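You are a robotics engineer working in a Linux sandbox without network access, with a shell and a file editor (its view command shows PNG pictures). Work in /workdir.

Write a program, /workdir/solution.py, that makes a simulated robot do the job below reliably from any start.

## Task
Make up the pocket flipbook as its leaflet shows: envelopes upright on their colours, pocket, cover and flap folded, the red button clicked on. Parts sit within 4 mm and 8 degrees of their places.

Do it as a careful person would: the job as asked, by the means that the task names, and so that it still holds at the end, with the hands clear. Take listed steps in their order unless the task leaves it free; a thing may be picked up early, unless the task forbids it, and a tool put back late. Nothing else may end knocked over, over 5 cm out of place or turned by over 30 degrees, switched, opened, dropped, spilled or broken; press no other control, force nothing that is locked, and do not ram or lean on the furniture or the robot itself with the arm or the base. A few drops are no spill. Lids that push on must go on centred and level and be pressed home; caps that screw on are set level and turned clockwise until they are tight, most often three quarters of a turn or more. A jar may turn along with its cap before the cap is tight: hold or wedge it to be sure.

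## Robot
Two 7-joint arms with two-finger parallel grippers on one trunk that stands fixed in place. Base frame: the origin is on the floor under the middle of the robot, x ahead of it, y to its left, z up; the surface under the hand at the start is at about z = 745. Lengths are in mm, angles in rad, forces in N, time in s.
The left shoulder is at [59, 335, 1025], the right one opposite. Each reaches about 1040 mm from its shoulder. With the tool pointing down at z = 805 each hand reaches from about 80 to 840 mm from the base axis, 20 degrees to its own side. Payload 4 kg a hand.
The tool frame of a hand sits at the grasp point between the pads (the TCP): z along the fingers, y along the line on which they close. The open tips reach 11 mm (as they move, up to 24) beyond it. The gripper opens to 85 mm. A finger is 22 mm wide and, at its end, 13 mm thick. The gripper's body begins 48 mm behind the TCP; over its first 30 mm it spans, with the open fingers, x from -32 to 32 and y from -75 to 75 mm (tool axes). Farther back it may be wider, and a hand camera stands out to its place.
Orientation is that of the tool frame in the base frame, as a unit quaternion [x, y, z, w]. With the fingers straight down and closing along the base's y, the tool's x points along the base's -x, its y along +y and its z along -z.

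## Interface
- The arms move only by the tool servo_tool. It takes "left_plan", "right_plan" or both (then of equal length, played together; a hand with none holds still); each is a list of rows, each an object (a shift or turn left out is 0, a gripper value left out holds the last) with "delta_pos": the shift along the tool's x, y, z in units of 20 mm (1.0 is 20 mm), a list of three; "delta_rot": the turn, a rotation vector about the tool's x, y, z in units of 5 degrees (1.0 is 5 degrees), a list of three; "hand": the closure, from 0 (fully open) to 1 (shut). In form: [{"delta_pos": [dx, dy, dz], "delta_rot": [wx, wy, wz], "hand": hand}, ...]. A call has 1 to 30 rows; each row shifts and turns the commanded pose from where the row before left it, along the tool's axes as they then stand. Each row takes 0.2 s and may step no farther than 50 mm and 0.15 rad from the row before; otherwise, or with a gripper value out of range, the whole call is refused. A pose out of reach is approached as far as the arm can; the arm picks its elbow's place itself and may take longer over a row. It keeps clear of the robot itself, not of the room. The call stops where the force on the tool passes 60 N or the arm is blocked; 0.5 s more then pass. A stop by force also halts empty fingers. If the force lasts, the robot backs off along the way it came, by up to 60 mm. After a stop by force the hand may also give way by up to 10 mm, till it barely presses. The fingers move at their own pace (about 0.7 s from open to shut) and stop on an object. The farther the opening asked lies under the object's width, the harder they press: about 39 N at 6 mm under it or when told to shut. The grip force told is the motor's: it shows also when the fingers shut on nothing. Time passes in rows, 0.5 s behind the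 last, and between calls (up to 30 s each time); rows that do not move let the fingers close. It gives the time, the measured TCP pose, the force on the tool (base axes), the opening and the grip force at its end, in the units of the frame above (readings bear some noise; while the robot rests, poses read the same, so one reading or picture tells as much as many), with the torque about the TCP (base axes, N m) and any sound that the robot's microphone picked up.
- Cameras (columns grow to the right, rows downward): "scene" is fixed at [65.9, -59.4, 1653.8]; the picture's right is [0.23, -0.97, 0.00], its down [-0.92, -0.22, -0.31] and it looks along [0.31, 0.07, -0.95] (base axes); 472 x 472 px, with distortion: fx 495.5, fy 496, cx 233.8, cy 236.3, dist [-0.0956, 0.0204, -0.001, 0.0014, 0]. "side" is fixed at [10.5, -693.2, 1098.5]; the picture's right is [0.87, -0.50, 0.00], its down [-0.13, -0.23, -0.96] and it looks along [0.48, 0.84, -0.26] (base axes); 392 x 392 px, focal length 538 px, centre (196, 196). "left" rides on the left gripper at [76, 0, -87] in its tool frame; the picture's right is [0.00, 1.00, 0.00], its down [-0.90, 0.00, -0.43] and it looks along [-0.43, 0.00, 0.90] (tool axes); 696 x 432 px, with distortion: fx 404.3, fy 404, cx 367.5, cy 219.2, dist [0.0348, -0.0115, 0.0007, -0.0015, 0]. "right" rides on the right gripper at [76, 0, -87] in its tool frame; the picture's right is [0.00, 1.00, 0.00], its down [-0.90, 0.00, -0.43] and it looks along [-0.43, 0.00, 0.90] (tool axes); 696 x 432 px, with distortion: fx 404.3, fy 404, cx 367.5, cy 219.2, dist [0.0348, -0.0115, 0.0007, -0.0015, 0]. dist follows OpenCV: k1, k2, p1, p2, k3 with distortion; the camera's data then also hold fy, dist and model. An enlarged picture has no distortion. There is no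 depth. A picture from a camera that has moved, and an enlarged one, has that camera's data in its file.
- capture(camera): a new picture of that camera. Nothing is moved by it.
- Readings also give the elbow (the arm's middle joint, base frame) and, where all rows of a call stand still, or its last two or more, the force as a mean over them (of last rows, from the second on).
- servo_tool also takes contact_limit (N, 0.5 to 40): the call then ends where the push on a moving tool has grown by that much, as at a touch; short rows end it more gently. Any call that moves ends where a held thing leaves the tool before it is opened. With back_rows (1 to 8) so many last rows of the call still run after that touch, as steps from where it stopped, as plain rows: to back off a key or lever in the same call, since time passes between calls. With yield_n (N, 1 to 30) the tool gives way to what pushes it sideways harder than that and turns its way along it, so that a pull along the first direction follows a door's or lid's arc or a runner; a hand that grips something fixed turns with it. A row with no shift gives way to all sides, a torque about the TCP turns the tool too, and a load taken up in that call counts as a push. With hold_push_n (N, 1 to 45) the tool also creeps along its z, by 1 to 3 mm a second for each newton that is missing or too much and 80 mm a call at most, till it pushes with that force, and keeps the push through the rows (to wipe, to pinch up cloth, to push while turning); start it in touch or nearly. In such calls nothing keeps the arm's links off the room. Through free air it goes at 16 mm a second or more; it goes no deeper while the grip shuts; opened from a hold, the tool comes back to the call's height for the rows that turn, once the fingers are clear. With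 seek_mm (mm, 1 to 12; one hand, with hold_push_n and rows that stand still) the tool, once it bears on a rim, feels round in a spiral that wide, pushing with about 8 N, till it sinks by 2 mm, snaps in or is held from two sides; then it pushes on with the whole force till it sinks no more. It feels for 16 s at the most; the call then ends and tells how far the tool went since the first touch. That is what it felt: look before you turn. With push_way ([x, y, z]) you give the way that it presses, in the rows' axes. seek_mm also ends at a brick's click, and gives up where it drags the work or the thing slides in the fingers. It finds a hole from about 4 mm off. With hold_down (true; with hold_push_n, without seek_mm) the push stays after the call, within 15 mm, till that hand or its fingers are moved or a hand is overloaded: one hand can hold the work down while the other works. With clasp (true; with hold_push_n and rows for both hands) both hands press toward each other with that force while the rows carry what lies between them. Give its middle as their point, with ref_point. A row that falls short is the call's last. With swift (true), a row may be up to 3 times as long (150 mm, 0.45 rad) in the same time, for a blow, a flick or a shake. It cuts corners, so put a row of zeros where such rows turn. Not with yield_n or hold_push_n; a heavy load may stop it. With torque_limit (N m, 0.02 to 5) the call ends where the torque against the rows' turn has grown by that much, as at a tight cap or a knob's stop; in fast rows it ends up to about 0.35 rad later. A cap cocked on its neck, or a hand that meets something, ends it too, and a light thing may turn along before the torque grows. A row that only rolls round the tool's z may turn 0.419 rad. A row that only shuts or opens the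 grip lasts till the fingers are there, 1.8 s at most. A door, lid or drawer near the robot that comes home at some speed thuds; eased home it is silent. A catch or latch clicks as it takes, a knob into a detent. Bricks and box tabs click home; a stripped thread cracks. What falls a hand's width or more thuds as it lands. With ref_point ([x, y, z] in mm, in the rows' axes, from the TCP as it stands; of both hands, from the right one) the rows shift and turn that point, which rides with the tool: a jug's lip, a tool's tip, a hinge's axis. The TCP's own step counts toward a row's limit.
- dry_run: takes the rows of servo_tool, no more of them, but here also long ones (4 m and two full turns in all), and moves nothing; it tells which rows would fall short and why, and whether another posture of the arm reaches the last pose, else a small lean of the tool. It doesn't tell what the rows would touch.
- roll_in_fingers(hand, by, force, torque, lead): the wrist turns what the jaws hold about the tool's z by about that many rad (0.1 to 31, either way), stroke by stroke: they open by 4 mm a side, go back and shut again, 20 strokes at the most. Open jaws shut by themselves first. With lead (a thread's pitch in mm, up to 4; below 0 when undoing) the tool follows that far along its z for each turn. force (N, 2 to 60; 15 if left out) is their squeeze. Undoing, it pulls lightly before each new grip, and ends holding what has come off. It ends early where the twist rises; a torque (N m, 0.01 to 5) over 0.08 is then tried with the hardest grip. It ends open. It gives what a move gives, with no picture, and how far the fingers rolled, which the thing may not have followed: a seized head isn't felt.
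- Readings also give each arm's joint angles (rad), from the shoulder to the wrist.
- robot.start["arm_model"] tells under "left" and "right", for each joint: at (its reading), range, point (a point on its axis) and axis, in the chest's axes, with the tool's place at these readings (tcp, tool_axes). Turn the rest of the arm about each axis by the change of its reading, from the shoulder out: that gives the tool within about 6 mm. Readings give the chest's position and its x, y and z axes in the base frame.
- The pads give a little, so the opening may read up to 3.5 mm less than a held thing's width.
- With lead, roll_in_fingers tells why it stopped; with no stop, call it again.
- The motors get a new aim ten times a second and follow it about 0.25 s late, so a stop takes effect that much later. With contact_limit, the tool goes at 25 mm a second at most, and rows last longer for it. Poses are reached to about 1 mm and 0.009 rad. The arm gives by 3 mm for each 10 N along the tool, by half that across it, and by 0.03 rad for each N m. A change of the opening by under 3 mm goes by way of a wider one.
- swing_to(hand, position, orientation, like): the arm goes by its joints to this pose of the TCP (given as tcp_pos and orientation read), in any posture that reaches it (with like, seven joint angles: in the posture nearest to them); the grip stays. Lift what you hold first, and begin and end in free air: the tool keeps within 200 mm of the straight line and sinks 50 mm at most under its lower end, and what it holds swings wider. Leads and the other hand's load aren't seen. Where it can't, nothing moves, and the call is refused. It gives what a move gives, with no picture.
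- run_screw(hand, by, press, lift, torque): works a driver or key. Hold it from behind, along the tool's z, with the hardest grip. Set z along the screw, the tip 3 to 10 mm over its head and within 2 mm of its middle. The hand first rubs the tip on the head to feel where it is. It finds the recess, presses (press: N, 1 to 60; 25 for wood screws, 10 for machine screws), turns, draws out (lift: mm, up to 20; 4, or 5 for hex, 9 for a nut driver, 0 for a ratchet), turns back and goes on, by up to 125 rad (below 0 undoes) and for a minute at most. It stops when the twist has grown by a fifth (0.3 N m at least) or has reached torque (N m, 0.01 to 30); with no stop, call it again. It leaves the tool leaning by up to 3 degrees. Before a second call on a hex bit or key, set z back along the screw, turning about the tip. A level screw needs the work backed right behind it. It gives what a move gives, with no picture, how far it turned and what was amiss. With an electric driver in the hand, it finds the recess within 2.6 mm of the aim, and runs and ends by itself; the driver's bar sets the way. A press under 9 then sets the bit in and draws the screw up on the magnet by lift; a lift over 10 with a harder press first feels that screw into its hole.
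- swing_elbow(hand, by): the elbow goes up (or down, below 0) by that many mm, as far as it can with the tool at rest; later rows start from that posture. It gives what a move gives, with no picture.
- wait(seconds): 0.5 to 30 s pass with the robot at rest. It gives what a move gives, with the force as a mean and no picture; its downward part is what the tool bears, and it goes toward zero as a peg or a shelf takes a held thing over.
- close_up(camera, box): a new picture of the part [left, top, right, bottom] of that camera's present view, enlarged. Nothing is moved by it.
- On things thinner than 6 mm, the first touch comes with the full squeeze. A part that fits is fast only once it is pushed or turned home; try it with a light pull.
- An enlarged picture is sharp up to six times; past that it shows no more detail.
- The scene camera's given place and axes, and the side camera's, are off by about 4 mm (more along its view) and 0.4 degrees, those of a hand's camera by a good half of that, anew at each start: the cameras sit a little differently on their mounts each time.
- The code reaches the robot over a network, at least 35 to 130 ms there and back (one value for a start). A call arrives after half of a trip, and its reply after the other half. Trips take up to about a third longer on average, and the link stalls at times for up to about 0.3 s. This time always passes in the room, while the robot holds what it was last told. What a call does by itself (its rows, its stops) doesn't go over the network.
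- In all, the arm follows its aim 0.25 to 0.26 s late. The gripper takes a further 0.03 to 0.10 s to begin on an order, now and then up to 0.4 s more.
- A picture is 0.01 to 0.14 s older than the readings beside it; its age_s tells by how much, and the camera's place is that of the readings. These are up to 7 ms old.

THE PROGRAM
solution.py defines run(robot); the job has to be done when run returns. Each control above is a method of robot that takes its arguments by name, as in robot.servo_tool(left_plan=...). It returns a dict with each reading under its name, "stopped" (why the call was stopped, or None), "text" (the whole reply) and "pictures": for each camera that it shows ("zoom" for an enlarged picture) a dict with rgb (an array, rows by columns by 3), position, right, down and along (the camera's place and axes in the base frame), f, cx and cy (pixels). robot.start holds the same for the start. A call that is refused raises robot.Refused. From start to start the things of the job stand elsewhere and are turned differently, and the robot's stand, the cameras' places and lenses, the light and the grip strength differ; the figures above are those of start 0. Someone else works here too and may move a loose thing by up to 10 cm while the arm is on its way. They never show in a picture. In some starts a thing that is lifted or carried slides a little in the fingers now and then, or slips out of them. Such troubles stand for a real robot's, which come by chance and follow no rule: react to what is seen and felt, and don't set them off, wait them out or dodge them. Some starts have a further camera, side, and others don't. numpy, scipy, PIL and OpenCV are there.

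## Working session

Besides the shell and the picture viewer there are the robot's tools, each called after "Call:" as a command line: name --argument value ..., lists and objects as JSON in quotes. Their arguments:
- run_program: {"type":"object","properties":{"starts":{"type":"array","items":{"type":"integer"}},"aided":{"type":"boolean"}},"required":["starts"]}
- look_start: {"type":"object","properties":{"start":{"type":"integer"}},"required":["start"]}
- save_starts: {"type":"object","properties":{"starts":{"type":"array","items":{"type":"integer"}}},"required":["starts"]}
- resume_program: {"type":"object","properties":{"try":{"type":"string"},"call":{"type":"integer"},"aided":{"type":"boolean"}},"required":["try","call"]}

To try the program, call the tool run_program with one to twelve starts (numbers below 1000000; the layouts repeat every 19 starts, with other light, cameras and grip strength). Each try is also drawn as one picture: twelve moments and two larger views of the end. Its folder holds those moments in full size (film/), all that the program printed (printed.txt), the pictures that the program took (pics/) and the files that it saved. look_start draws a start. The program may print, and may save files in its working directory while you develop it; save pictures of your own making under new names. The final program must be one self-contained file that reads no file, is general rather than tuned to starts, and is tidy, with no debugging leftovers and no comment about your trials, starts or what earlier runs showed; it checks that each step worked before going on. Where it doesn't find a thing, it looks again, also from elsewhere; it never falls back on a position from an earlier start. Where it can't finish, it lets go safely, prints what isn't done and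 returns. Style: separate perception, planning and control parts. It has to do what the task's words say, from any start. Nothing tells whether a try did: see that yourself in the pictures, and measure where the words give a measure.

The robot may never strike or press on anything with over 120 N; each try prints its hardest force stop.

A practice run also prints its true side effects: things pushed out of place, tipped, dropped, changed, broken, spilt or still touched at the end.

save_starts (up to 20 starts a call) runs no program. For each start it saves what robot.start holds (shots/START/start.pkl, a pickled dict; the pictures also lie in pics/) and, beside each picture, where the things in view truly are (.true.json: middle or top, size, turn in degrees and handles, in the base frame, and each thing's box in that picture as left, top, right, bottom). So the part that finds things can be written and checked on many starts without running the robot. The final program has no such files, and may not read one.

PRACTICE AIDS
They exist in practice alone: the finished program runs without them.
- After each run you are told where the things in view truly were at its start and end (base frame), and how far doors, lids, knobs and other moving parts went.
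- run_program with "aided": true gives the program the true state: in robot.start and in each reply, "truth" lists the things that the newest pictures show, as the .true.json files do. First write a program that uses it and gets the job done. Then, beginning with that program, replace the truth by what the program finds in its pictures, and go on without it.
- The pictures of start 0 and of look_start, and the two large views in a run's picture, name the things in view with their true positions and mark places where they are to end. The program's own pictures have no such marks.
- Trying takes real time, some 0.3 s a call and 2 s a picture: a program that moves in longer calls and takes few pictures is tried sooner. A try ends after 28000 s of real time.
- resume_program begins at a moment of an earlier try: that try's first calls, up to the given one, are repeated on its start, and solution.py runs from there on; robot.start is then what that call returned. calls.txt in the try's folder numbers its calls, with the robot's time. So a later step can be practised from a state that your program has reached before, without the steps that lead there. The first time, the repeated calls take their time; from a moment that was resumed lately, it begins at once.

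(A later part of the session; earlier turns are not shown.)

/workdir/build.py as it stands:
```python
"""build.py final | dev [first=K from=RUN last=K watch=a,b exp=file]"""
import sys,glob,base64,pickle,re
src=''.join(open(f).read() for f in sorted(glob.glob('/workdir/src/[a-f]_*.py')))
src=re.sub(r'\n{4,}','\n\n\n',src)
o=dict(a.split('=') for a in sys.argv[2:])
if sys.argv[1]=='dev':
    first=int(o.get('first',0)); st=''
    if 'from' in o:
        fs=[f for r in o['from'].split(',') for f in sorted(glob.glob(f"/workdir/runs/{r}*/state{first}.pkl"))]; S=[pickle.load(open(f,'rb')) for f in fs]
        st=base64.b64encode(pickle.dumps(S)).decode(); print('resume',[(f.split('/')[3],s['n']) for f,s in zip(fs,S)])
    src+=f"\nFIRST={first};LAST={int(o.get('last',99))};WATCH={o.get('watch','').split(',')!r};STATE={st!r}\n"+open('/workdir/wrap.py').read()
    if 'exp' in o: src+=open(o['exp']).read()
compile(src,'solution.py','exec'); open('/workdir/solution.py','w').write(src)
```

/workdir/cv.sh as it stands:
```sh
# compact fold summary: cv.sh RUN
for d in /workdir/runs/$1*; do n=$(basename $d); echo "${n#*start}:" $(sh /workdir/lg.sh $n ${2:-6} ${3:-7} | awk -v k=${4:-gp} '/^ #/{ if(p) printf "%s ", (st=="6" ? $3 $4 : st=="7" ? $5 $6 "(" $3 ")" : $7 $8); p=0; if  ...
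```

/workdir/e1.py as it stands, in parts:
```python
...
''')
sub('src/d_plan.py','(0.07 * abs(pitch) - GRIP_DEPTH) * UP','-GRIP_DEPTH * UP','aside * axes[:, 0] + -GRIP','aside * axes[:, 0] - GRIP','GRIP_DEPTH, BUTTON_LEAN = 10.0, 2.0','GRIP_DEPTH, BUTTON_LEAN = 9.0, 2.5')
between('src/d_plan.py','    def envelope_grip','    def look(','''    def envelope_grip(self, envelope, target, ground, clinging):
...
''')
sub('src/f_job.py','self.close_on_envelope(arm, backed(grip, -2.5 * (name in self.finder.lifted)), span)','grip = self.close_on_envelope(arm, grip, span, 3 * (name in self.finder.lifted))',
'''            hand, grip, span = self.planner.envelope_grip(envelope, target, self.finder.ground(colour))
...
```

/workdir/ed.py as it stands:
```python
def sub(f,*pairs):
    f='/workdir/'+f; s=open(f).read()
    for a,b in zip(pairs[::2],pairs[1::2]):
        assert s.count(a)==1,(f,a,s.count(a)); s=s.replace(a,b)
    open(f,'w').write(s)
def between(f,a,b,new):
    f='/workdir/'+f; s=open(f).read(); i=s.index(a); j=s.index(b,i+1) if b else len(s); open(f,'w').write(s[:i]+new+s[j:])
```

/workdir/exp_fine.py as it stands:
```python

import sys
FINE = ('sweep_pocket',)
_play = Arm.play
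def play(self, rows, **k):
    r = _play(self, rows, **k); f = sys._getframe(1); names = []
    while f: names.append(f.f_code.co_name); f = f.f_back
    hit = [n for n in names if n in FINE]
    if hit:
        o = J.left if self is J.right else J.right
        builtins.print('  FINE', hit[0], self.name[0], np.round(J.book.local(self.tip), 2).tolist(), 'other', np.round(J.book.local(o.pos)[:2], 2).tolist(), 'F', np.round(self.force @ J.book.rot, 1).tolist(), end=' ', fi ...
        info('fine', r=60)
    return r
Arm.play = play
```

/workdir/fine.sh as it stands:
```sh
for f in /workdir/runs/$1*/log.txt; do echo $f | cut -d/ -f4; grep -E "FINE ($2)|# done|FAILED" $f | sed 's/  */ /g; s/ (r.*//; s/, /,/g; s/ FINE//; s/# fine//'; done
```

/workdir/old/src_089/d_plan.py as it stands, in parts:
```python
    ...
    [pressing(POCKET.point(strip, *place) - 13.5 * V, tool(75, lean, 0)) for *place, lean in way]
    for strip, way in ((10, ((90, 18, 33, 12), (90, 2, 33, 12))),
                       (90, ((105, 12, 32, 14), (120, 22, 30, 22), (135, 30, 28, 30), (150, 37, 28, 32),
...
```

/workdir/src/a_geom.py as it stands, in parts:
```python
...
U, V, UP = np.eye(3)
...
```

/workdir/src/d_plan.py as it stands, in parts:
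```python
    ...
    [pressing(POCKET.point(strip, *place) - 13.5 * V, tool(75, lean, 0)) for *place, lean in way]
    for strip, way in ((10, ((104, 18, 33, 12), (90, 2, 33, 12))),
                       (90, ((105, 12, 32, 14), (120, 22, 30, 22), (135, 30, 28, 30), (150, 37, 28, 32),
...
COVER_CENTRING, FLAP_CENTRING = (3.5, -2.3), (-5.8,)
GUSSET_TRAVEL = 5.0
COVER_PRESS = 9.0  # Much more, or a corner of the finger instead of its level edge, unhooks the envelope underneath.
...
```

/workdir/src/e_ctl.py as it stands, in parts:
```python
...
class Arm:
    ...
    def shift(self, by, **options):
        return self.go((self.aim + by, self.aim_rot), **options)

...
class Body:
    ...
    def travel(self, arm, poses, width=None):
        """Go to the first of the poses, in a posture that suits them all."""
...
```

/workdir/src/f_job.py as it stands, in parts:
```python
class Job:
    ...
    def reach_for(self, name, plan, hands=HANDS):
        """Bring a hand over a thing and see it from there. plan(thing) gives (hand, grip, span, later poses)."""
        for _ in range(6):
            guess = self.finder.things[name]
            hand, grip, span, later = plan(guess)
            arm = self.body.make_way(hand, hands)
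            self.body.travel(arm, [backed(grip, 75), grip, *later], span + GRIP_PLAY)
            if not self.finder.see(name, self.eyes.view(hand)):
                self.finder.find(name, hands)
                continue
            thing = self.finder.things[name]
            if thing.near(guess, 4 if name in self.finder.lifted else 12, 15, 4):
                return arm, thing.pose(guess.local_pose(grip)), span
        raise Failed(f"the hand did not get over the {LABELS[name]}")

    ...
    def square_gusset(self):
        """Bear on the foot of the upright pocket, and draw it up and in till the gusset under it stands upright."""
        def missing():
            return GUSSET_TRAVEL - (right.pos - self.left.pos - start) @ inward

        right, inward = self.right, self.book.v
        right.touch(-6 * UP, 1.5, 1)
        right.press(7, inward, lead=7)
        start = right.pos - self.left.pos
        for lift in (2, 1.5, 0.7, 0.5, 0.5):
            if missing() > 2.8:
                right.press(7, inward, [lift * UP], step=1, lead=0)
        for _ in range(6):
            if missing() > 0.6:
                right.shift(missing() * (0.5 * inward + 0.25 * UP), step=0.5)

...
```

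Call:
run_program --starts '[164,165,166,167,168,169]' --aided true

```text
start 164: the program ran to its end; ended at 571 s after 337 calls; force stops 0; side effects: none; picture: runs/090_start164/film.png
truly, at the start (base frame, mm): scored flipbook middle [481.0, -29.0, 755.0], turned -109.0 degrees; hook-backed envelope middle [483.0, 156.0, 759.0], turned -87.0 degrees; hook-backed envelope middle [431.0, -257.0, 759.0], turned -75.0 degrees; hook-backed envelope middle [514.0, -235.0, 759.0], turned -75.0 degrees; hook-backed envelope middle [397.0, 151.0, 759.0], turned -87.0 degrees; closure button middle [338.0, 53.0, 751.0], turned -123.0 degrees; scored flipbook cover middle [511.0, 60.0, 751.0], turned to 6.9 degrees (shut 90.0, open 0.0); envelope rest middle [440.0, 153.0, 751.0], turned 3.0 degrees; snowy roof middle [472.0, 248.0, 775.0], turned -90.0 degrees; scored flipbook spine middle [496.0, 16.0, 746.0], turned to -0.0 degrees (shut 90.0, open 0.0); window wall middle [569.0, 280.0, 780.0], turned -90.0 degrees; tall fir half middle [631.0, 260.0, 797.0], turned -90.0 degrees; pocket flipbook leaflet middle [722.0, -27.0, 878.0], turned -99.0 degrees; scored flipbook gusset middle [422.0, -9.0, 746.0], turned to -0.0 degrees (shut 90.0, open 0.0); scored flipbook pocket middle [403.0, -14.0, 751.0], turned to 20.0 degrees (shut 90.0, open 0.0); envelope rest middle [472.0, -246.0, 751.0], turned 15.0 degrees
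truly, at the end (base frame, mm): scored flipbook middle [479.0, -32.0, 755.0], turned -109.0 degrees; hook-backed envelope middle [509.0, -41.0, 753.0], turned 71.0 degrees; hook-backed envelope middle [451.0, -22.0, 753.0], turned 71.0 degrees; hook-backed envelope middle [511.0, -43.0, 748.0], turned -108.0 degrees; hook-backed envelope middle [451.0, -22.0, 748.0], turned -108.0 degrees; closure button middle [473.0, -50.0, 764.0], turned 127.0 degrees; village base middle [400.0, 480.0, 754.0], turned -90.0 degrees; battery tea light middle [370.0, 255.0, 763.0], turned -90.0 degrees; door wall middle [569.0, 448.0, 796.0], turned -90.0 degrees; snowy roof middle [472.0, 248.0, 775.0], turned -90.0 degrees; short fir half middle [569.0, 364.0, 785.0], turned -90.0 degrees; window wall middle [569.0, 532.0, 790.0], turned -90.0 degrees; envelope rest middle [472.0, -246.0, 751.0], turned 15.0 degrees; window wall middle [569.0, 280.0, 780.0], turned -90.0 degrees; window wall middle [631.0, 428.0, 790.0], turned -90.0 degrees; gable wall middle [631.0, 344.0, 806.0], turned -90.0 degrees
truly, parts that move: scored flipbook cover turns from 90 (shut) to 0 (open) degrees: 6.9 at the start, 2.9 to 96.5 on the way, 89.6 at the end; scored flipbook spine turns from 90 (shut) to 0 (open) degrees: -0 at the start, -3.1 to 99.9 on the way, 90.1 at the end; scored flipbook gusset turns from 90 (shut) to 0 (open) degrees: -0 at the start, -0 to 94.6 on the way, 92.1 at the end; scored flipbook pocket turns from 90 (shut) to 0 (open) degrees: 20 at the start, 11.1 to 94.6 on the way, 86.6 at the end; scored flipbook closure flap turns from 90 (shut) to 0 (open) degrees: 22 at the start, -0.1 to 92.3 on the way, 90 at the end; scored flipbook wing turns from 90 (shut) to 0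 (open) degrees: -0 at the start, -2 to 105.8 on the way, 89 at the end
ALL DONE 337 571.1

start 165: the program ran to its end; ended at 682 s after 375 calls; force stops 0; side effects: none; picture: runs/090_start165/film.png
truly, at the start (base frame, mm): scored flipbook middle [381.0, -88.0, 755.0], turned -74.0 degrees; hook-backed envelope middle [397.0, 87.0, 759.0], turned -91.0 degrees; hook-backed envelope middle [323.0, -283.0, 759.0], turned -106.0 degrees; hook-backed envelope middle [405.0, -306.0, 759.0], turned -106.0 degrees; hook-backed envelope middle [311.0, 88.0, 759.0], turned -91.0 degrees; closure button middle [279.0, -41.0, 751.0], turned -109.0 degrees; scored flipbook cover middle [355.0, 1.0, 751.0], turned to 6.9 degrees (shut 90.0, open 0.0); envelope rest middle [354.0, 87.0, 751.0], turned -1.0 degrees; scored flipbook spine middle [368.0, -42.0, 746.0], turned to -0.0 degrees (shut 90.0, open 0.0); snowy roof middle [372.0, 198.0, 775.0], turned -90.0 degrees; envelope rest middle [364.0, -294.0, 751.0], turned -16.0 degrees; scored flipbook gusset middle [321.0, -106.0, 746.0], turned to -0.0 degrees (shut 90.0, open 0.0); scored flipbook pocket middle [309.0, -121.0, 751.0], turned to 20.0 degrees (shut 90.0, open 0.0); scored flipbook wing middle [395.0, -135.0, 746.0], turned to -0.0 degrees (shut 90.0, open 0.0); scored flipbook closure flap middle [401.0, -156.0, 752.0], turned to 22.0 degrees (shut 90.0, open 0.0); pocket flipbook leaflet middle [626.0, -107.0, 878.0], turned -87.0 degrees
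truly, at the end (base frame, mm): scored flipbook middle [414.0, -95.0, 755.0], turned -94.0 degrees; hook-backed envelope middle [445.0, -95.0, 753.0], turned 85.0 degrees; hook-backed envelope middle [384.0, -91.0, 753.0], turned 86.0 degrees; hook-backed envelope middle [445.0, -97.0, 748.0], turned -94.0 degrees; hook-backed envelope middle [383.0, -93.0, 748.0], turned -94.0 degrees; closure button middle [412.0, -114.0, 764.0], turned 83.0 degrees; village base middle [300.0, 430.0, 754.0], turned -90.0 degrees; door wall middle [469.0, 398.0, 796.0], turned -90.0 degrees; short fir half middle [469.0, 314.0, 785.0], turned -90.0 degrees; envelope rest middle [364.0, -294.0, 751.0], turned -16.0 degrees; gable wall middle [531.0, 462.0, 796.0], turned -90.0 degrees; window wall middle [531.0, 378.0, 790.0], turned -90.0 degrees; card holder middle [500.0, 430.0, 752.0], turned -90.0 degrees; gable wall middle [531.0, 294.0, 806.0], turned -90.0 degrees; window wall middle [469.0, 230.0, 780.0], turned -90.0 degrees; snowy roof middle [372.0, 198.0, 775.0], turned -90.0 degrees
truly, parts that move: scored flipbook cover turns from 90 (shut) to 0 (open) degrees: 6.9 at the start, 2.8 to 90.6 on the way, 86 at the end; scored flipbook spine turns from 90 (shut) to 0 (open) degrees: -0 at the start, -3.2 to 99.9 on the way, 93.6 at the end; scored flipbook gusset turns from 90 (shut) to 0 (open) degrees: -0 at the start, -0 to 116.3 on the way, 112.2 at the end; scored flipbook pocket turns from 90 (shut) to 0 (open) degrees: 20 at the start, -2 to 97.5 on the way, 66.1 at the end; scored flipbook wing turns from 90 (shut) to 0 (open) degrees: -0 at the start, -1.8 to 98.8 on the way, 86.8 at the end; scored flipbook closure flap turns from 90 (shut) to 0 (open) degrees: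 22 at the start, -0.3 to 94.5 on the way, 92.2 at the end
ALL DONE 375 681.9

start 166: the program ran to its end; ended at 633 s after 340 calls; force stops 0; side effects: none; picture: runs/090_start166/film.png
truly, at the start (base frame, mm): scored flipbook middle [382.0, -55.0, 755.0], turned -86.0 degrees; hook-backed envelope middle [420.0, 162.0, 759.0], turned -96.0 degrees; hook-backed envelope middle [269.0, -161.0, 759.0], turned -114.0 degrees; hook-backed envelope middle [347.0, -196.0, 759.0], turned -114.0 degrees; hook-backed envelope middle [335.0, 170.0, 759.0], turned -96.0 degrees; closure button middle [237.0, 56.0, 751.0], turned -135.0 degrees; envelope rest middle [377.0, 166.0, 751.0], turned -6.0 degrees; scored flipbook cover middle [376.0, 38.0, 751.0], turned to 6.9 degrees (shut 90.0, open 0.0); pocket flipbook leaflet middle [661.0, -1.0, 878.0], turned -102.0 degrees; scored flipbook spine middle [379.0, -7.0, 746.0], turned to -0.0 degrees (shut 90.0, open 0.0); scored flipbook closure flap middle [387.0, -125.0, 752.0], turned to 22.0 degrees (shut 90.0, open 0.0); tall fir half middle [531.0, 310.0, 797.0], turned -90.0 degrees; snowy roof middle [372.0, 298.0, 775.0], turned -90.0 degrees; window wall middle [469.0, 330.0, 780.0], turned -90.0 degrees; envelope rest middle [308.0, -179.0, 751.0], turned -24.0 degrees; scored flipbook wing middle [386.0, -103.0, 746.0], turned to -0.0 degrees (shut 90.0, open 0.0)
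truly, at the end (base frame, mm): scored flipbook middle [383.0, -52.0, 755.0], turned -87.0 degrees; hook-backed envelope middle [416.0, -47.0, 753.0], turned 93.0 degrees; hook-backed envelope middle [354.0, -50.0, 753.0], turned 93.0 degrees; hook-backed envelope middle [414.0, -50.0, 748.0], turned -87.0 degrees; hook-backed envelope middle [353.0, -54.0, 748.0], turned -87.0 degrees; closure button middle [384.0, -70.0, 764.0], turned 139.0 degrees; short fir half middle [469.0, 414.0, 785.0], turned -90.0 degrees; door wall middle [469.0, 498.0, 796.0], turned -90.0 degrees; snowy roof middle [372.0, 298.0, 775.0], turned -90.0 degrees; village base middle [300.0, 530.0, 754.0], turned -90.0 degrees; window wall middle [469.0, 330.0, 780.0], turned -90.0 degrees; battery tea light middle [270.0, 305.0, 763.0], turned -90.0 degrees; gable wall middle [531.0, 394.0, 806.0], turned -90.0 degrees; window wall middle [531.0, 478.0, 790.0], turned -90.0 degrees; tall fir half middle [531.0, 310.0, 797.0], turned -90.0 degrees; card holder middle [500.0, 530.0, 752.0], turned -90.0 degrees
truly, parts that move: scored flipbook cover turns from 90 (shut) to 0 (open) degrees: 6.9 at the start, 2.8 to 96.6 on the way, 92.8 at the end; scored flipbook spine turns from 90 (shut) to 0 (open) degrees: -0 at the start, -3.2 to 99.9 on the way, 86.9 at the end; scored flipbook closure flap turns from 90 (shut) to 0 (open) degrees: 22 at the start, -0.2 to 94.6 on the way, 92.6 at the end; scored flipbook wing turns from 90 (shut) to 0 (open) degrees: -0 at the start, -1.8 to 106.3 on the way, 86.4 at the end; scored flipbook gusset turns from 90 (shut) to 0 (open) degrees: -0 at the start, -0 to 109.8 on the way, 105.3 at the end; scored flipbook pocket turns from 90 (shut) to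 0 (open) degrees: 20 at the start, 5.3 to 96 on the way, 73.4 at the end
ALL DONE 340 632.7

start 167: the program ran to its end; ended at 688 s after 364 calls; force stops 0; side effects: none; picture: runs/090_start167/film.png
truly, at the start (base frame, mm): scored flipbook middle [430.0, -76.0, 755.0], turned -97.0 degrees; hook-backed envelope middle [520.0, 108.0, 759.0], turned -87.0 degrees; hook-backed envelope middle [309.0, -249.0, 759.0], turned -97.0 degrees; hook-backed envelope middle [394.0, -259.0, 759.0], turned -97.0 degrees; hook-backed envelope middle [434.0, 103.0, 759.0], turned -87.0 degrees; closure button middle [529.0, -309.0, 751.0], turned 77.0 degrees; snowy roof middle [422.0, 198.0, 775.0], turned -90.0 degrees; window wall middle [519.0, 230.0, 780.0], turned -90.0 degrees; envelope rest middle [477.0, 105.0, 751.0], turned 3.0 degrees; tall fir half middle [581.0, 210.0, 797.0], turned -90.0 degrees; scored flipbook cover middle [442.0, 16.0, 751.0], turned to 6.9 degrees (shut 90.0, open 0.0); envelope rest middle [352.0, -254.0, 751.0], turned -7.0 degrees; gable wall middle [581.0, 294.0, 806.0], turned -90.0 degrees; battery tea light middle [320.0, 205.0, 763.0], turned -90.0 degrees; short fir half middle [519.0, 314.0, 785.0], turned -90.0 degrees; scored flipbook spine middle [436.0, -29.0, 746.0], turned to -0.0 degrees (shut 90.0, open 0.0)
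truly, at the end (base frame, mm): scored flipbook middle [435.0, -89.0, 755.0], turned -97.0 degrees; hook-backed envelope middle [468.0, -90.0, 753.0], turned 83.0 degrees; hook-backed envelope middle [405.0, -84.0, 753.0], turned 83.0 degrees; hook-backed envelope middle [465.0, -93.0, 748.0], turned -98.0 degrees; hook-backed envelope middle [405.0, -85.0, 748.0], turned -97.0 degrees; closure button middle [433.0, -108.0, 764.0], turned 130.0 degrees; village base middle [350.0, 430.0, 754.0], turned -90.0 degrees; door wall middle [519.0, 398.0, 796.0], turned -90.0 degrees; window wall middle [519.0, 482.0, 790.0], turned -90.0 degrees; envelope rest middle [352.0, -254.0, 751.0], turned -7.0 degrees; short fir half middle [519.0, 314.0, 785.0], turned -90.0 degrees; gable wall middle [581.0, 462.0, 796.0], turned -90.0 degrees; window wall middle [581.0, 378.0, 790.0], turned -90.0 degrees; card holder middle [550.0, 430.0, 752.0], turned -90.0 degrees; battery tea light middle [320.0, 205.0, 763.0], turned -90.0 degrees; snowy roof middle [422.0, 198.0, 775.0], turned -90.0 degrees
truly, parts that move: scored flipbook cover turns from 90 (shut) to 0 (open) degrees: 6.9 at the start, 1.7 to 100.6 on the way, 88.9 at the end; scored flipbook spine turns from 90 (shut) to 0 (open) degrees: -0 at the start, -3.2 to 99.9 on the way, 90.8 at the end; scored flipbook gusset turns from 90 (shut) to 0 (open) degrees: -0 at the start, -0 to 88.4 on the way, 85.1 at the end; scored flipbook wing turns from 90 (shut) to 0 (open) degrees: -0 at the start, -1.8 to 101.3 on the way, 85.7 at the end; scored flipbook pocket turns from 90 (shut) to 0 (open) degrees: 20 at the start, 19.3 to 96.9 on the way, 93.6 at the end; scored flipbook closure flap turns from 90 (shut) to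 0 (open) degrees: 22 at the start, -0.2 to 95.5 on the way, 93.4 at the end
ALL DONE 364 687.7

start 168: the program ran to its end; ended at 583 s after 345 calls; force stops 0; side effects: none; picture: runs/090_start168/film.png
truly, at the start (base frame, mm): scored flipbook middle [429.0, -41.0, 755.0], turned -100.0 degrees; hook-backed envelope middle [398.0, 151.0, 759.0], turned -88.0 degrees; hook-backed envelope middle [331.0, -211.0, 759.0], turned -110.0 degrees; hook-backed envelope middle [412.0, -240.0, 759.0], turned -110.0 degrees; hook-backed envelope middle [312.0, 148.0, 759.0], turned -88.0 degrees; closure button middle [368.0, -125.0, 751.0], turned 73.0 degrees; tall fir half middle [581.0, 260.0, 797.0], turned -90.0 degrees; window wall middle [519.0, 280.0, 780.0], turned -90.0 degrees; snowy roof middle [422.0, 248.0, 775.0], turned -90.0 degrees; scored flipbook cover middle [444.0, 51.0, 751.0], turned to 6.9 degrees (shut 90.0, open 0.0); gable wall middle [581.0, 344.0, 806.0], turned -90.0 degrees; pocket flipbook leaflet middle [629.0, -63.0, 878.0], turned -86.0 degrees; envelope rest middle [355.0, 150.0, 751.0], turned 2.0 degrees; short fir half middle [519.0, 364.0, 785.0], turned -90.0 degrees; scored flipbook spine middle [437.0, 6.0, 746.0], turned to -0.0 degrees (shut 90.0, open 0.0); battery tea light middle [320.0, 255.0, 763.0], turned -90.0 degrees
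truly, at the end (base frame, mm): scored flipbook middle [430.0, -43.0, 755.0], turned -100.0 degrees; hook-backed envelope middle [462.0, -46.0, 753.0], turned 80.0 degrees; hook-backed envelope middle [401.0, -36.0, 753.0], turned 80.0 degrees; hook-backed envelope middle [461.0, -48.0, 748.0], turned -101.0 degrees; hook-backed envelope middle [401.0, -37.0, 748.0], turned -100.0 degrees; closure button middle [427.0, -62.0, 764.0], turned -10.0 degrees; village base middle [350.0, 480.0, 754.0], turned -90.0 degrees; door wall middle [519.0, 448.0, 796.0], turned -90.0 degrees; short fir half middle [519.0, 364.0, 785.0], turned -90.0 degrees; window wall middle [519.0, 532.0, 790.0], turned -90.0 degrees; battery tea light middle [320.0, 255.0, 763.0], turned -90.0 degrees; snowy roof middle [422.0, 248.0, 775.0], turned -90.0 degrees; window wall middle [519.0, 280.0, 780.0], turned -90.0 degrees; window wall middle [581.0, 428.0, 790.0], turned -90.0 degrees; envelope rest middle [372.0, -226.0, 751.0], turned -20.0 degrees; gable wall middle [581.0, 344.0, 806.0], turned -90.0 degrees
truly, parts that move: scored flipbook cover turns from 90 (shut) to 0 (open) degrees: 6.9 at the start, 2.9 to 99.8 on the way, 95.2 at the end; scored flipbook spine turns from 90 (shut) to 0 (open) degrees: -0 at the start, -3.2 to 99.8 on the way, 84.4 at the end; scored flipbook gusset turns from 90 (shut) to 0 (open) degrees: -0 at the start, -0 to 97.6 on the way, 95.1 at the end; scored flipbook wing turns from 90 (shut) to 0 (open) degrees: -0 at the start, -1.8 to 105.6 on the way, 90.2 at the end; scored flipbook pocket turns from 90 (shut) to 0 (open) degrees: 20 at the start, 12.8 to 93.8 on the way, 83.6 at the end; scored flipbook closure flap turns from 90 (shut)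 to 0 (open) degrees: 22 at the start, -0.2 to 91 on the way, 88.8 at the end
ALL DONE 345 582.5

start 169: the program ran to its end; ended at 547 s after 323 calls; force stops 0; side effects: none; picture: runs/090_start169/film.png
truly, at the start (base frame, mm): scored flipbook middle [437.0, -16.0, 755.0], turned -104.0 degrees; hook-backed envelope middle [440.0, 177.0, 759.0], turned -70.0 degrees; hook-backed envelope middle [452.0, -202.0, 759.0], turned -75.0 degrees; hook-backed envelope middle [535.0, -180.0, 759.0], turned -75.0 degrees; hook-backed envelope middle [360.0, 147.0, 759.0], turned -70.0 degrees; closure button middle [317.0, -11.0, 751.0], turned 150.0 degrees; envelope rest middle [493.0, -191.0, 751.0], turned 15.0 degrees; scored flipbook cover middle [459.0, 75.0, 751.0], turned to 6.9 degrees (shut 90.0, open 0.0); snowy roof middle [472.0, 298.0, 775.0], turned -90.0 degrees; envelope rest middle [400.0, 162.0, 751.0], turned 20.0 degrees; scored flipbook closure flap middle [420.0, -84.0, 752.0], turned to 22.0 degrees (shut 90.0, open 0.0); window wall middle [569.0, 330.0, 780.0], turned -90.0 degrees; tall fir half middle [631.0, 310.0, 797.0], turned -90.0 degrees; pocket flipbook leaflet middle [710.0, 7.0, 878.0], turned -88.0 degrees; scored flipbook spine middle [448.0, 31.0, 746.0], turned to -0.0 degrees (shut 90.0, open 0.0); scored flipbook wing middle [425.0, -63.0, 746.0], turned to -0.0 degrees (shut 90.0, open 0.0)
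truly, at the end (base frame, mm): scored flipbook middle [437.0, -20.0, 755.0], turned -104.0 degrees; hook-backed envelope middle [468.0, -24.0, 753.0], turned 76.0 degrees; hook-backed envelope middle [408.0, -9.0, 753.0], turned 76.0 degrees; hook-backed envelope middle [468.0, -27.0, 748.0], turned -104.0 degrees; hook-backed envelope middle [408.0, -12.0, 748.0], turned -104.0 degrees; closure button middle [432.0, -38.0, 764.0], turned 106.0 degrees; village base middle [400.0, 530.0, 754.0], turned -90.0 degrees; battery tea light middle [370.0, 305.0, 763.0], turned -90.0 degrees; snowy roof middle [472.0, 298.0, 775.0], turned -90.0 degrees; short fir half middle [569.0, 414.0, 785.0], turned -90.0 degrees; window wall middle [569.0, 330.0, 780.0], turned -90.0 degrees; gable wall middle [631.0, 394.0, 806.0], turned -90.0 degrees; envelope rest middle [400.0, 162.0, 751.0], turned 20.0 degrees; card holder middle [600.0, 530.0, 752.0], turned -90.0 degrees; envelope rest middle [493.0, -191.0, 751.0], turned 15.0 degrees; tall fir half middle [631.0, 310.0, 797.0], turned -90.0 degrees
truly, parts that move: scored flipbook cover turns from 90 (shut) to 0 (open) degrees: 6.9 at the start, -0.3 to 99.9 on the way, 96.3 at the end; scored flipbook closure flap turns from 90 (shut) to 0 (open) degrees: 22 at the start, -0.1 to 93.7 on the way, 91.4 at the end; scored flipbook spine turns from 90 (shut) to 0 (open) degrees: -0 at the start, -3.1 to 101.6 on the way, 83.4 at the end; scored flipbook wing turns from 90 (shut) to 0 (open) degrees: -0 at the start, -1.9 to 104.3 on the way, 87.6 at the end; scored flipbook pocket turns from 90 (shut) to 0 (open) degrees: 20 at the start, 5.5 to 91.8 on the way, 73 at the end; scored flipbook gusset turns from 90 (shut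) to 0 (open) degrees: -0 at the start, -0 to 108.5 on the way, 105.4 at the end
ALL DONE 323 547.1
```

```bash
cd /workdir && sh fine.sh 090 sweep_pocket | grep -v "done[789]" | sed 's/sweep_pocket r //; s/ s-*[0-9]* c[0-9]* w.*//; s/other //' | awk '/^090/{print;n=0;next}{n++; if(n>5)print}'
```

```text
090_start164
 [32.28,-120.07,2.28] [-7.79,36.01] F [0.1,0.1,-0.1]  g1 p20
 [33.07,-110.24,2.58] [-7.73,36.13] F [-0.0,-1.2,0.0]  g1 p20
 [33.04,-99.54,18.18] [-7.76,36.23] F [-1.4,-1.4,0.1]  g10 p40
 [33.46,-79.56,3.88] [-7.67,36.26] F [-0.9,-0.1,-0.4]  g9 p76
 [32.69,-79.06,0.48] [-7.86,36.2] F [-0.2,-0.8,0.2]  g9 p76
 [33.52,-71.94,0.58] [-7.58,36.92] F [1.3,-6.2,1.2]  g12 p95
 [33.62,-71.59,0.88] [-7.48,37.27] F [1.5,-7.2,-0.5]  g15 p91
 [33.55,-70.13,3.08] [-7.52,37.37] F [1.2,-5.9,0.7]  g53 p54
 [33.67,-68.93,4.18] [-7.42,37.4] F [2.0,-3.1,0.5]  g70 p36
 [33.54,-67.6,4.48] [-7.42,37.4] F [0.6,-4.2,-1.6]  g87 p18
 [33.53,-66.97,4.38] [-7.42,37.4] F [1.2,-4.8,-2.1]  g95 p11
 [29.1,-29.13,15.78] [-7.45,37.49] F [-0.2,0.2,0.0]  g88 p77
 [28.8,-29.03,6.69] [-7.36,37.53] F [0.9,0.8,1.1]  g91 p90
 [28.66,-29.07,5.48] [-7.36,37.53] F [6.7,-1.4,22.1]  g92 p90
 # done6 g93 p88
 # done10 [ 3.4 -3. 0. ] -0.5 0
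090_start165
 [32.84,-119.41,1.58] [-7.36,36.15] F [0.7,1.0,-0.1]  g1 p20
 [33.12,-109.72,1.68] [-7.36,36.15] F [0.4,0.3,-0.2]  g1 p20
 [32.45,-98.78,16.98] [-7.27,36.25] F [0.5,-0.6,0.7]  g9 p41
 [33.9,-78.72,2.18] [-7.17,36.26] F [-0.2,-0.1,0.2]  g9 p76
 [33.13,-77.87,0.49] [-7.17,36.26] F [-0.1,0.2,-0.6]  g9 p78
 [33.26,-72.65,0.38] [-6.98,36.47] F [-0.2,-6.8,2.1]  g8 p98
 [33.82,-72.01,1.68] [-6.51,36.91] F [0.7,-4.7,-1.1]  g21 p84
 [33.73,-70.72,3.18] [-6.42,37.02] F [1.5,-5.2,0.7]  g47 p58
 [33.82,-69.3,3.88] [-6.42,37.02] F [1.9,-4.9,1.1]  g69 p36
 [33.91,-66.39,4.28] [-6.32,37.02] F [1.8,-4.7,1.9]  g107 p-2
 [27.35,-28.72,17.18] [-6.32,37.02] F [-0.3,-0.3,-0.6]  g98 p64
 [28.47,-28.85,6.68] [-6.23,37.13] F [-0.5,0.9,1.1]  g106 p75
 [28.37,-28.95,5.48] [-6.22,37.03] F [1.1,-2.4,20.6]  g107 p74
 # done6 g110 p71
 # done10 [ 0. -2.7 0. ] -0.2 0
090_start166
 [32.62,-97.48,18.28] [-7.15,34.86] F [0.7,-0.4,0.4]  g10 p43
 [33.05,-77.87,3.48] [-7.05,34.86] F [-0.1,0.2,0.7]  g9 p77
 [33.54,-77.63,0.48] [-7.05,34.95] F [0.7,0.5,0.4]  g9 p78
 [33.5,-72.39,0.48] [-6.94,35.05] F [-0.8,-6.3,1.5]  g10 p96
 [34.05,-71.62,1.38] [-6.53,35.22] F [0.4,-6.4,-0.1]  g22 p84
 [34.01,-70.52,2.98] [-6.53,35.22] F [1.1,-6.1,0.7]  g54 p52
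 [33.87,-68.0,4.38] [-6.43,35.22] F [1.5,-4.2,0.9]  g85 p20
 [33.79,-67.8,4.38] [-6.42,35.32] F [0.6,-3.8,1.3]  g86 p20
 [33.93,-67.11,4.28] [-6.42,35.32] F [1.7,-3.7,-0.3]  g100 p5
 [28.29,-30.54,16.18] [-6.42,35.32] F [-0.6,-0.5,0.9]  g92 p71
 [29.01,-29.86,6.87] [-6.32,35.31] F [0.8,-0.6,1.1]  g100 p81
 [29.25,-29.6,5.28] [-6.32,35.31] F [3.8,-2.5,21.8]  g100 p81
 # done6 g103 p78
 # done10 [ 2.5 -1.8 0. ] -1.1 0
090_start167
 [34.2,-78.17,3.68] [-7.27,35.56] F [-0.2,-0.6,-0.1]  g9 p76
 [33.1,-79.6,0.47] [-7.28,35.66] F [1.1,-0.1,0.5]  g9 p75
 [34.24,-71.51,0.68] [-7.12,35.98] F [1.1,-5.8,1.5]  g12 p94
 [34.14,-68.4,1.98] [-6.71,39.06] F [0.9,-1.2,-1.2]  g14 p90
 [33.93,-67.52,2.58] [-6.61,39.07] F [2.3,-6.0,-0.5]  g24 p83
 [33.96,-67.01,3.18] [-6.61,39.07] F [1.5,-6.1,-0.1]  g31 p75
 [34.1,-66.49,3.88] [-6.61,39.07] F [1.6,-5.1,1.2]  g50 p56
 [33.95,-64.59,5.38] [-6.61,39.07] F [1.6,-4.3,0.6]  g77 p29
 [33.94,-63.68,5.58] [-6.61,39.07] F [1.9,-4.5,1.0]  g87 p19
 [29.54,-28.61,16.58] [-6.51,39.09] F [0.5,0.3,-0.6]  g78 p86
 [28.36,-29.14,6.78] [-6.51,39.09] F [0.3,0.2,2.1]  g84 p97
 [28.57,-28.94,5.38] [-6.51,39.09] F [3.7,-3.6,22.8]  g84 p97
 # done6 g86 p96
 # done10 [ 3. -0.9 0. ] 0.1 0
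090_start168
 [32.5,-79.11,2.98] [-7.98,35.87] F [0.8,-0.9,0.1]  g9 p76
 [32.94,-78.69,0.57] [-7.98,35.87] F [0.6,-0.1,0.1]  g9 p76
 [33.26,-70.97,0.68] [-7.26,37.0] F [0.8,-6.2,1.1]  g12 p94
 [33.44,-70.23,1.98] [-7.19,37.21] F [1.7,-6.0,0.7]  g34 p72
 [33.26,-68.53,3.68] [-7.21,37.31] F [2.9,-4.2,-0.5]  g65 p41
 [33.34,-67.2,4.08] [-7.21,37.31] F [3.0,-4.9,1.8]  g78 p28
 [32.99,-66.35,4.48] [-7.21,37.31] F [2.8,-4.0,-1.1]  g91 p14
 [32.96,-66.15,4.48] [-7.11,37.33] F [2.0,-4.5,-0.9]  g93 p13
 [28.0,-29.49,15.58] [-7.11,37.33] F [-0.1,-0.0,-0.2]  g87 p77
 [28.06,-29.02,6.89] [-7.12,37.43] F [-0.4,0.1,1.3]  g93 p88
 [28.13,-29.06,5.58] [-7.12,37.43] F [5.1,-1.5,21.5]  g94 p88
 # done6 g95 p86
 # done10 [ 2.4 -0.2 0. ] -0.4 0
090_start169
 [32.36,-79.44,0.56] [-7.25,35.86] F [0.5,0.0,-0.9]  g9 p73
 [32.61,-69.24,0.78] [-6.78,36.9] F [0.6,-5.5,0.0]  g14 p92
 [32.88,-68.25,1.48] [-6.62,37.96] F [-0.5,-5.8,-1.2]  g21 p84
 [32.99,-66.58,3.38] [-6.65,38.06] F [0.1,-5.0,1.0]  g54 p51
 [32.98,-65.24,4.28] [-6.65,38.06] F [0.1,-4.0,-0.7]  g72 p33
 [32.91,-64.13,4.28] [-6.65,38.06] F [-0.2,-4.5,-1.6]  g87 p18
 [32.89,-64.03,4.38] [-6.55,38.08] F [-1.0,-4.6,-1.2]  g89 p16
 [32.94,-63.81,4.38] [-6.55,38.08] F [0.7,-3.9,-1.0]  g91 p14
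 [32.87,-63.11,4.38] [-6.55,38.08] F [-0.9,-5.1,-1.5]  g100 p6
 [27.13,-29.29,15.98] [-6.55,38.08] F [0.1,-0.3,0.4]  g95 p68
 [27.35,-29.89,6.76] [-6.55,38.08] F [0.0,0.4,1.3]  g101 p80
 [27.44,-29.73,5.58] [-6.55,38.08] F [6.0,-0.8,21.9]  g102 p79
 # done6 g104 p77
 # done10 [ 3.7 -1.1 0. ] -0.6 0
```

```bash
cd /workdir && cat > t26.py <<'EOF'
from ed import *
sub('src/d_plan.py','((104, 18, 33, 12), (90, 2, 33, 12))','((90, 18, 33, 12), (90, 2, 33, 12))','GUSSET_TRAVEL = 5.0','GUSSET_LIFTED, GUSSET_UPRIGHT = 1.7, 4.05')
sub('src/f_job.py','''        def missing():
            return GUSSET_TRAVEL - (right.pos - self.left.pos - start) @ inward
''','''        def travel():
            return (right.pos - self.left.pos - start) @ inward
''','''            if missing() > 2.8:
''','''            if travel() < GUSSET_LIFTED:
''','''        for _ in range(6):
            if missing() > 0.6:
                right.shift(missing() * (0.5 * inward + 0.25 * UP), step=0.5)
''','''        for _ in range(14):
            if travel() < GUSSET_UPRIGHT:
                right.shift(0.4 * inward + 0.22 * UP)
''')
EOF
python t26.py; sed -i "s/^FINE = .*/FINE = ('square_gusset',)/" exp_fine.py; python build.py dev exp=exp_fine.py
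```

```text
(no output)
```

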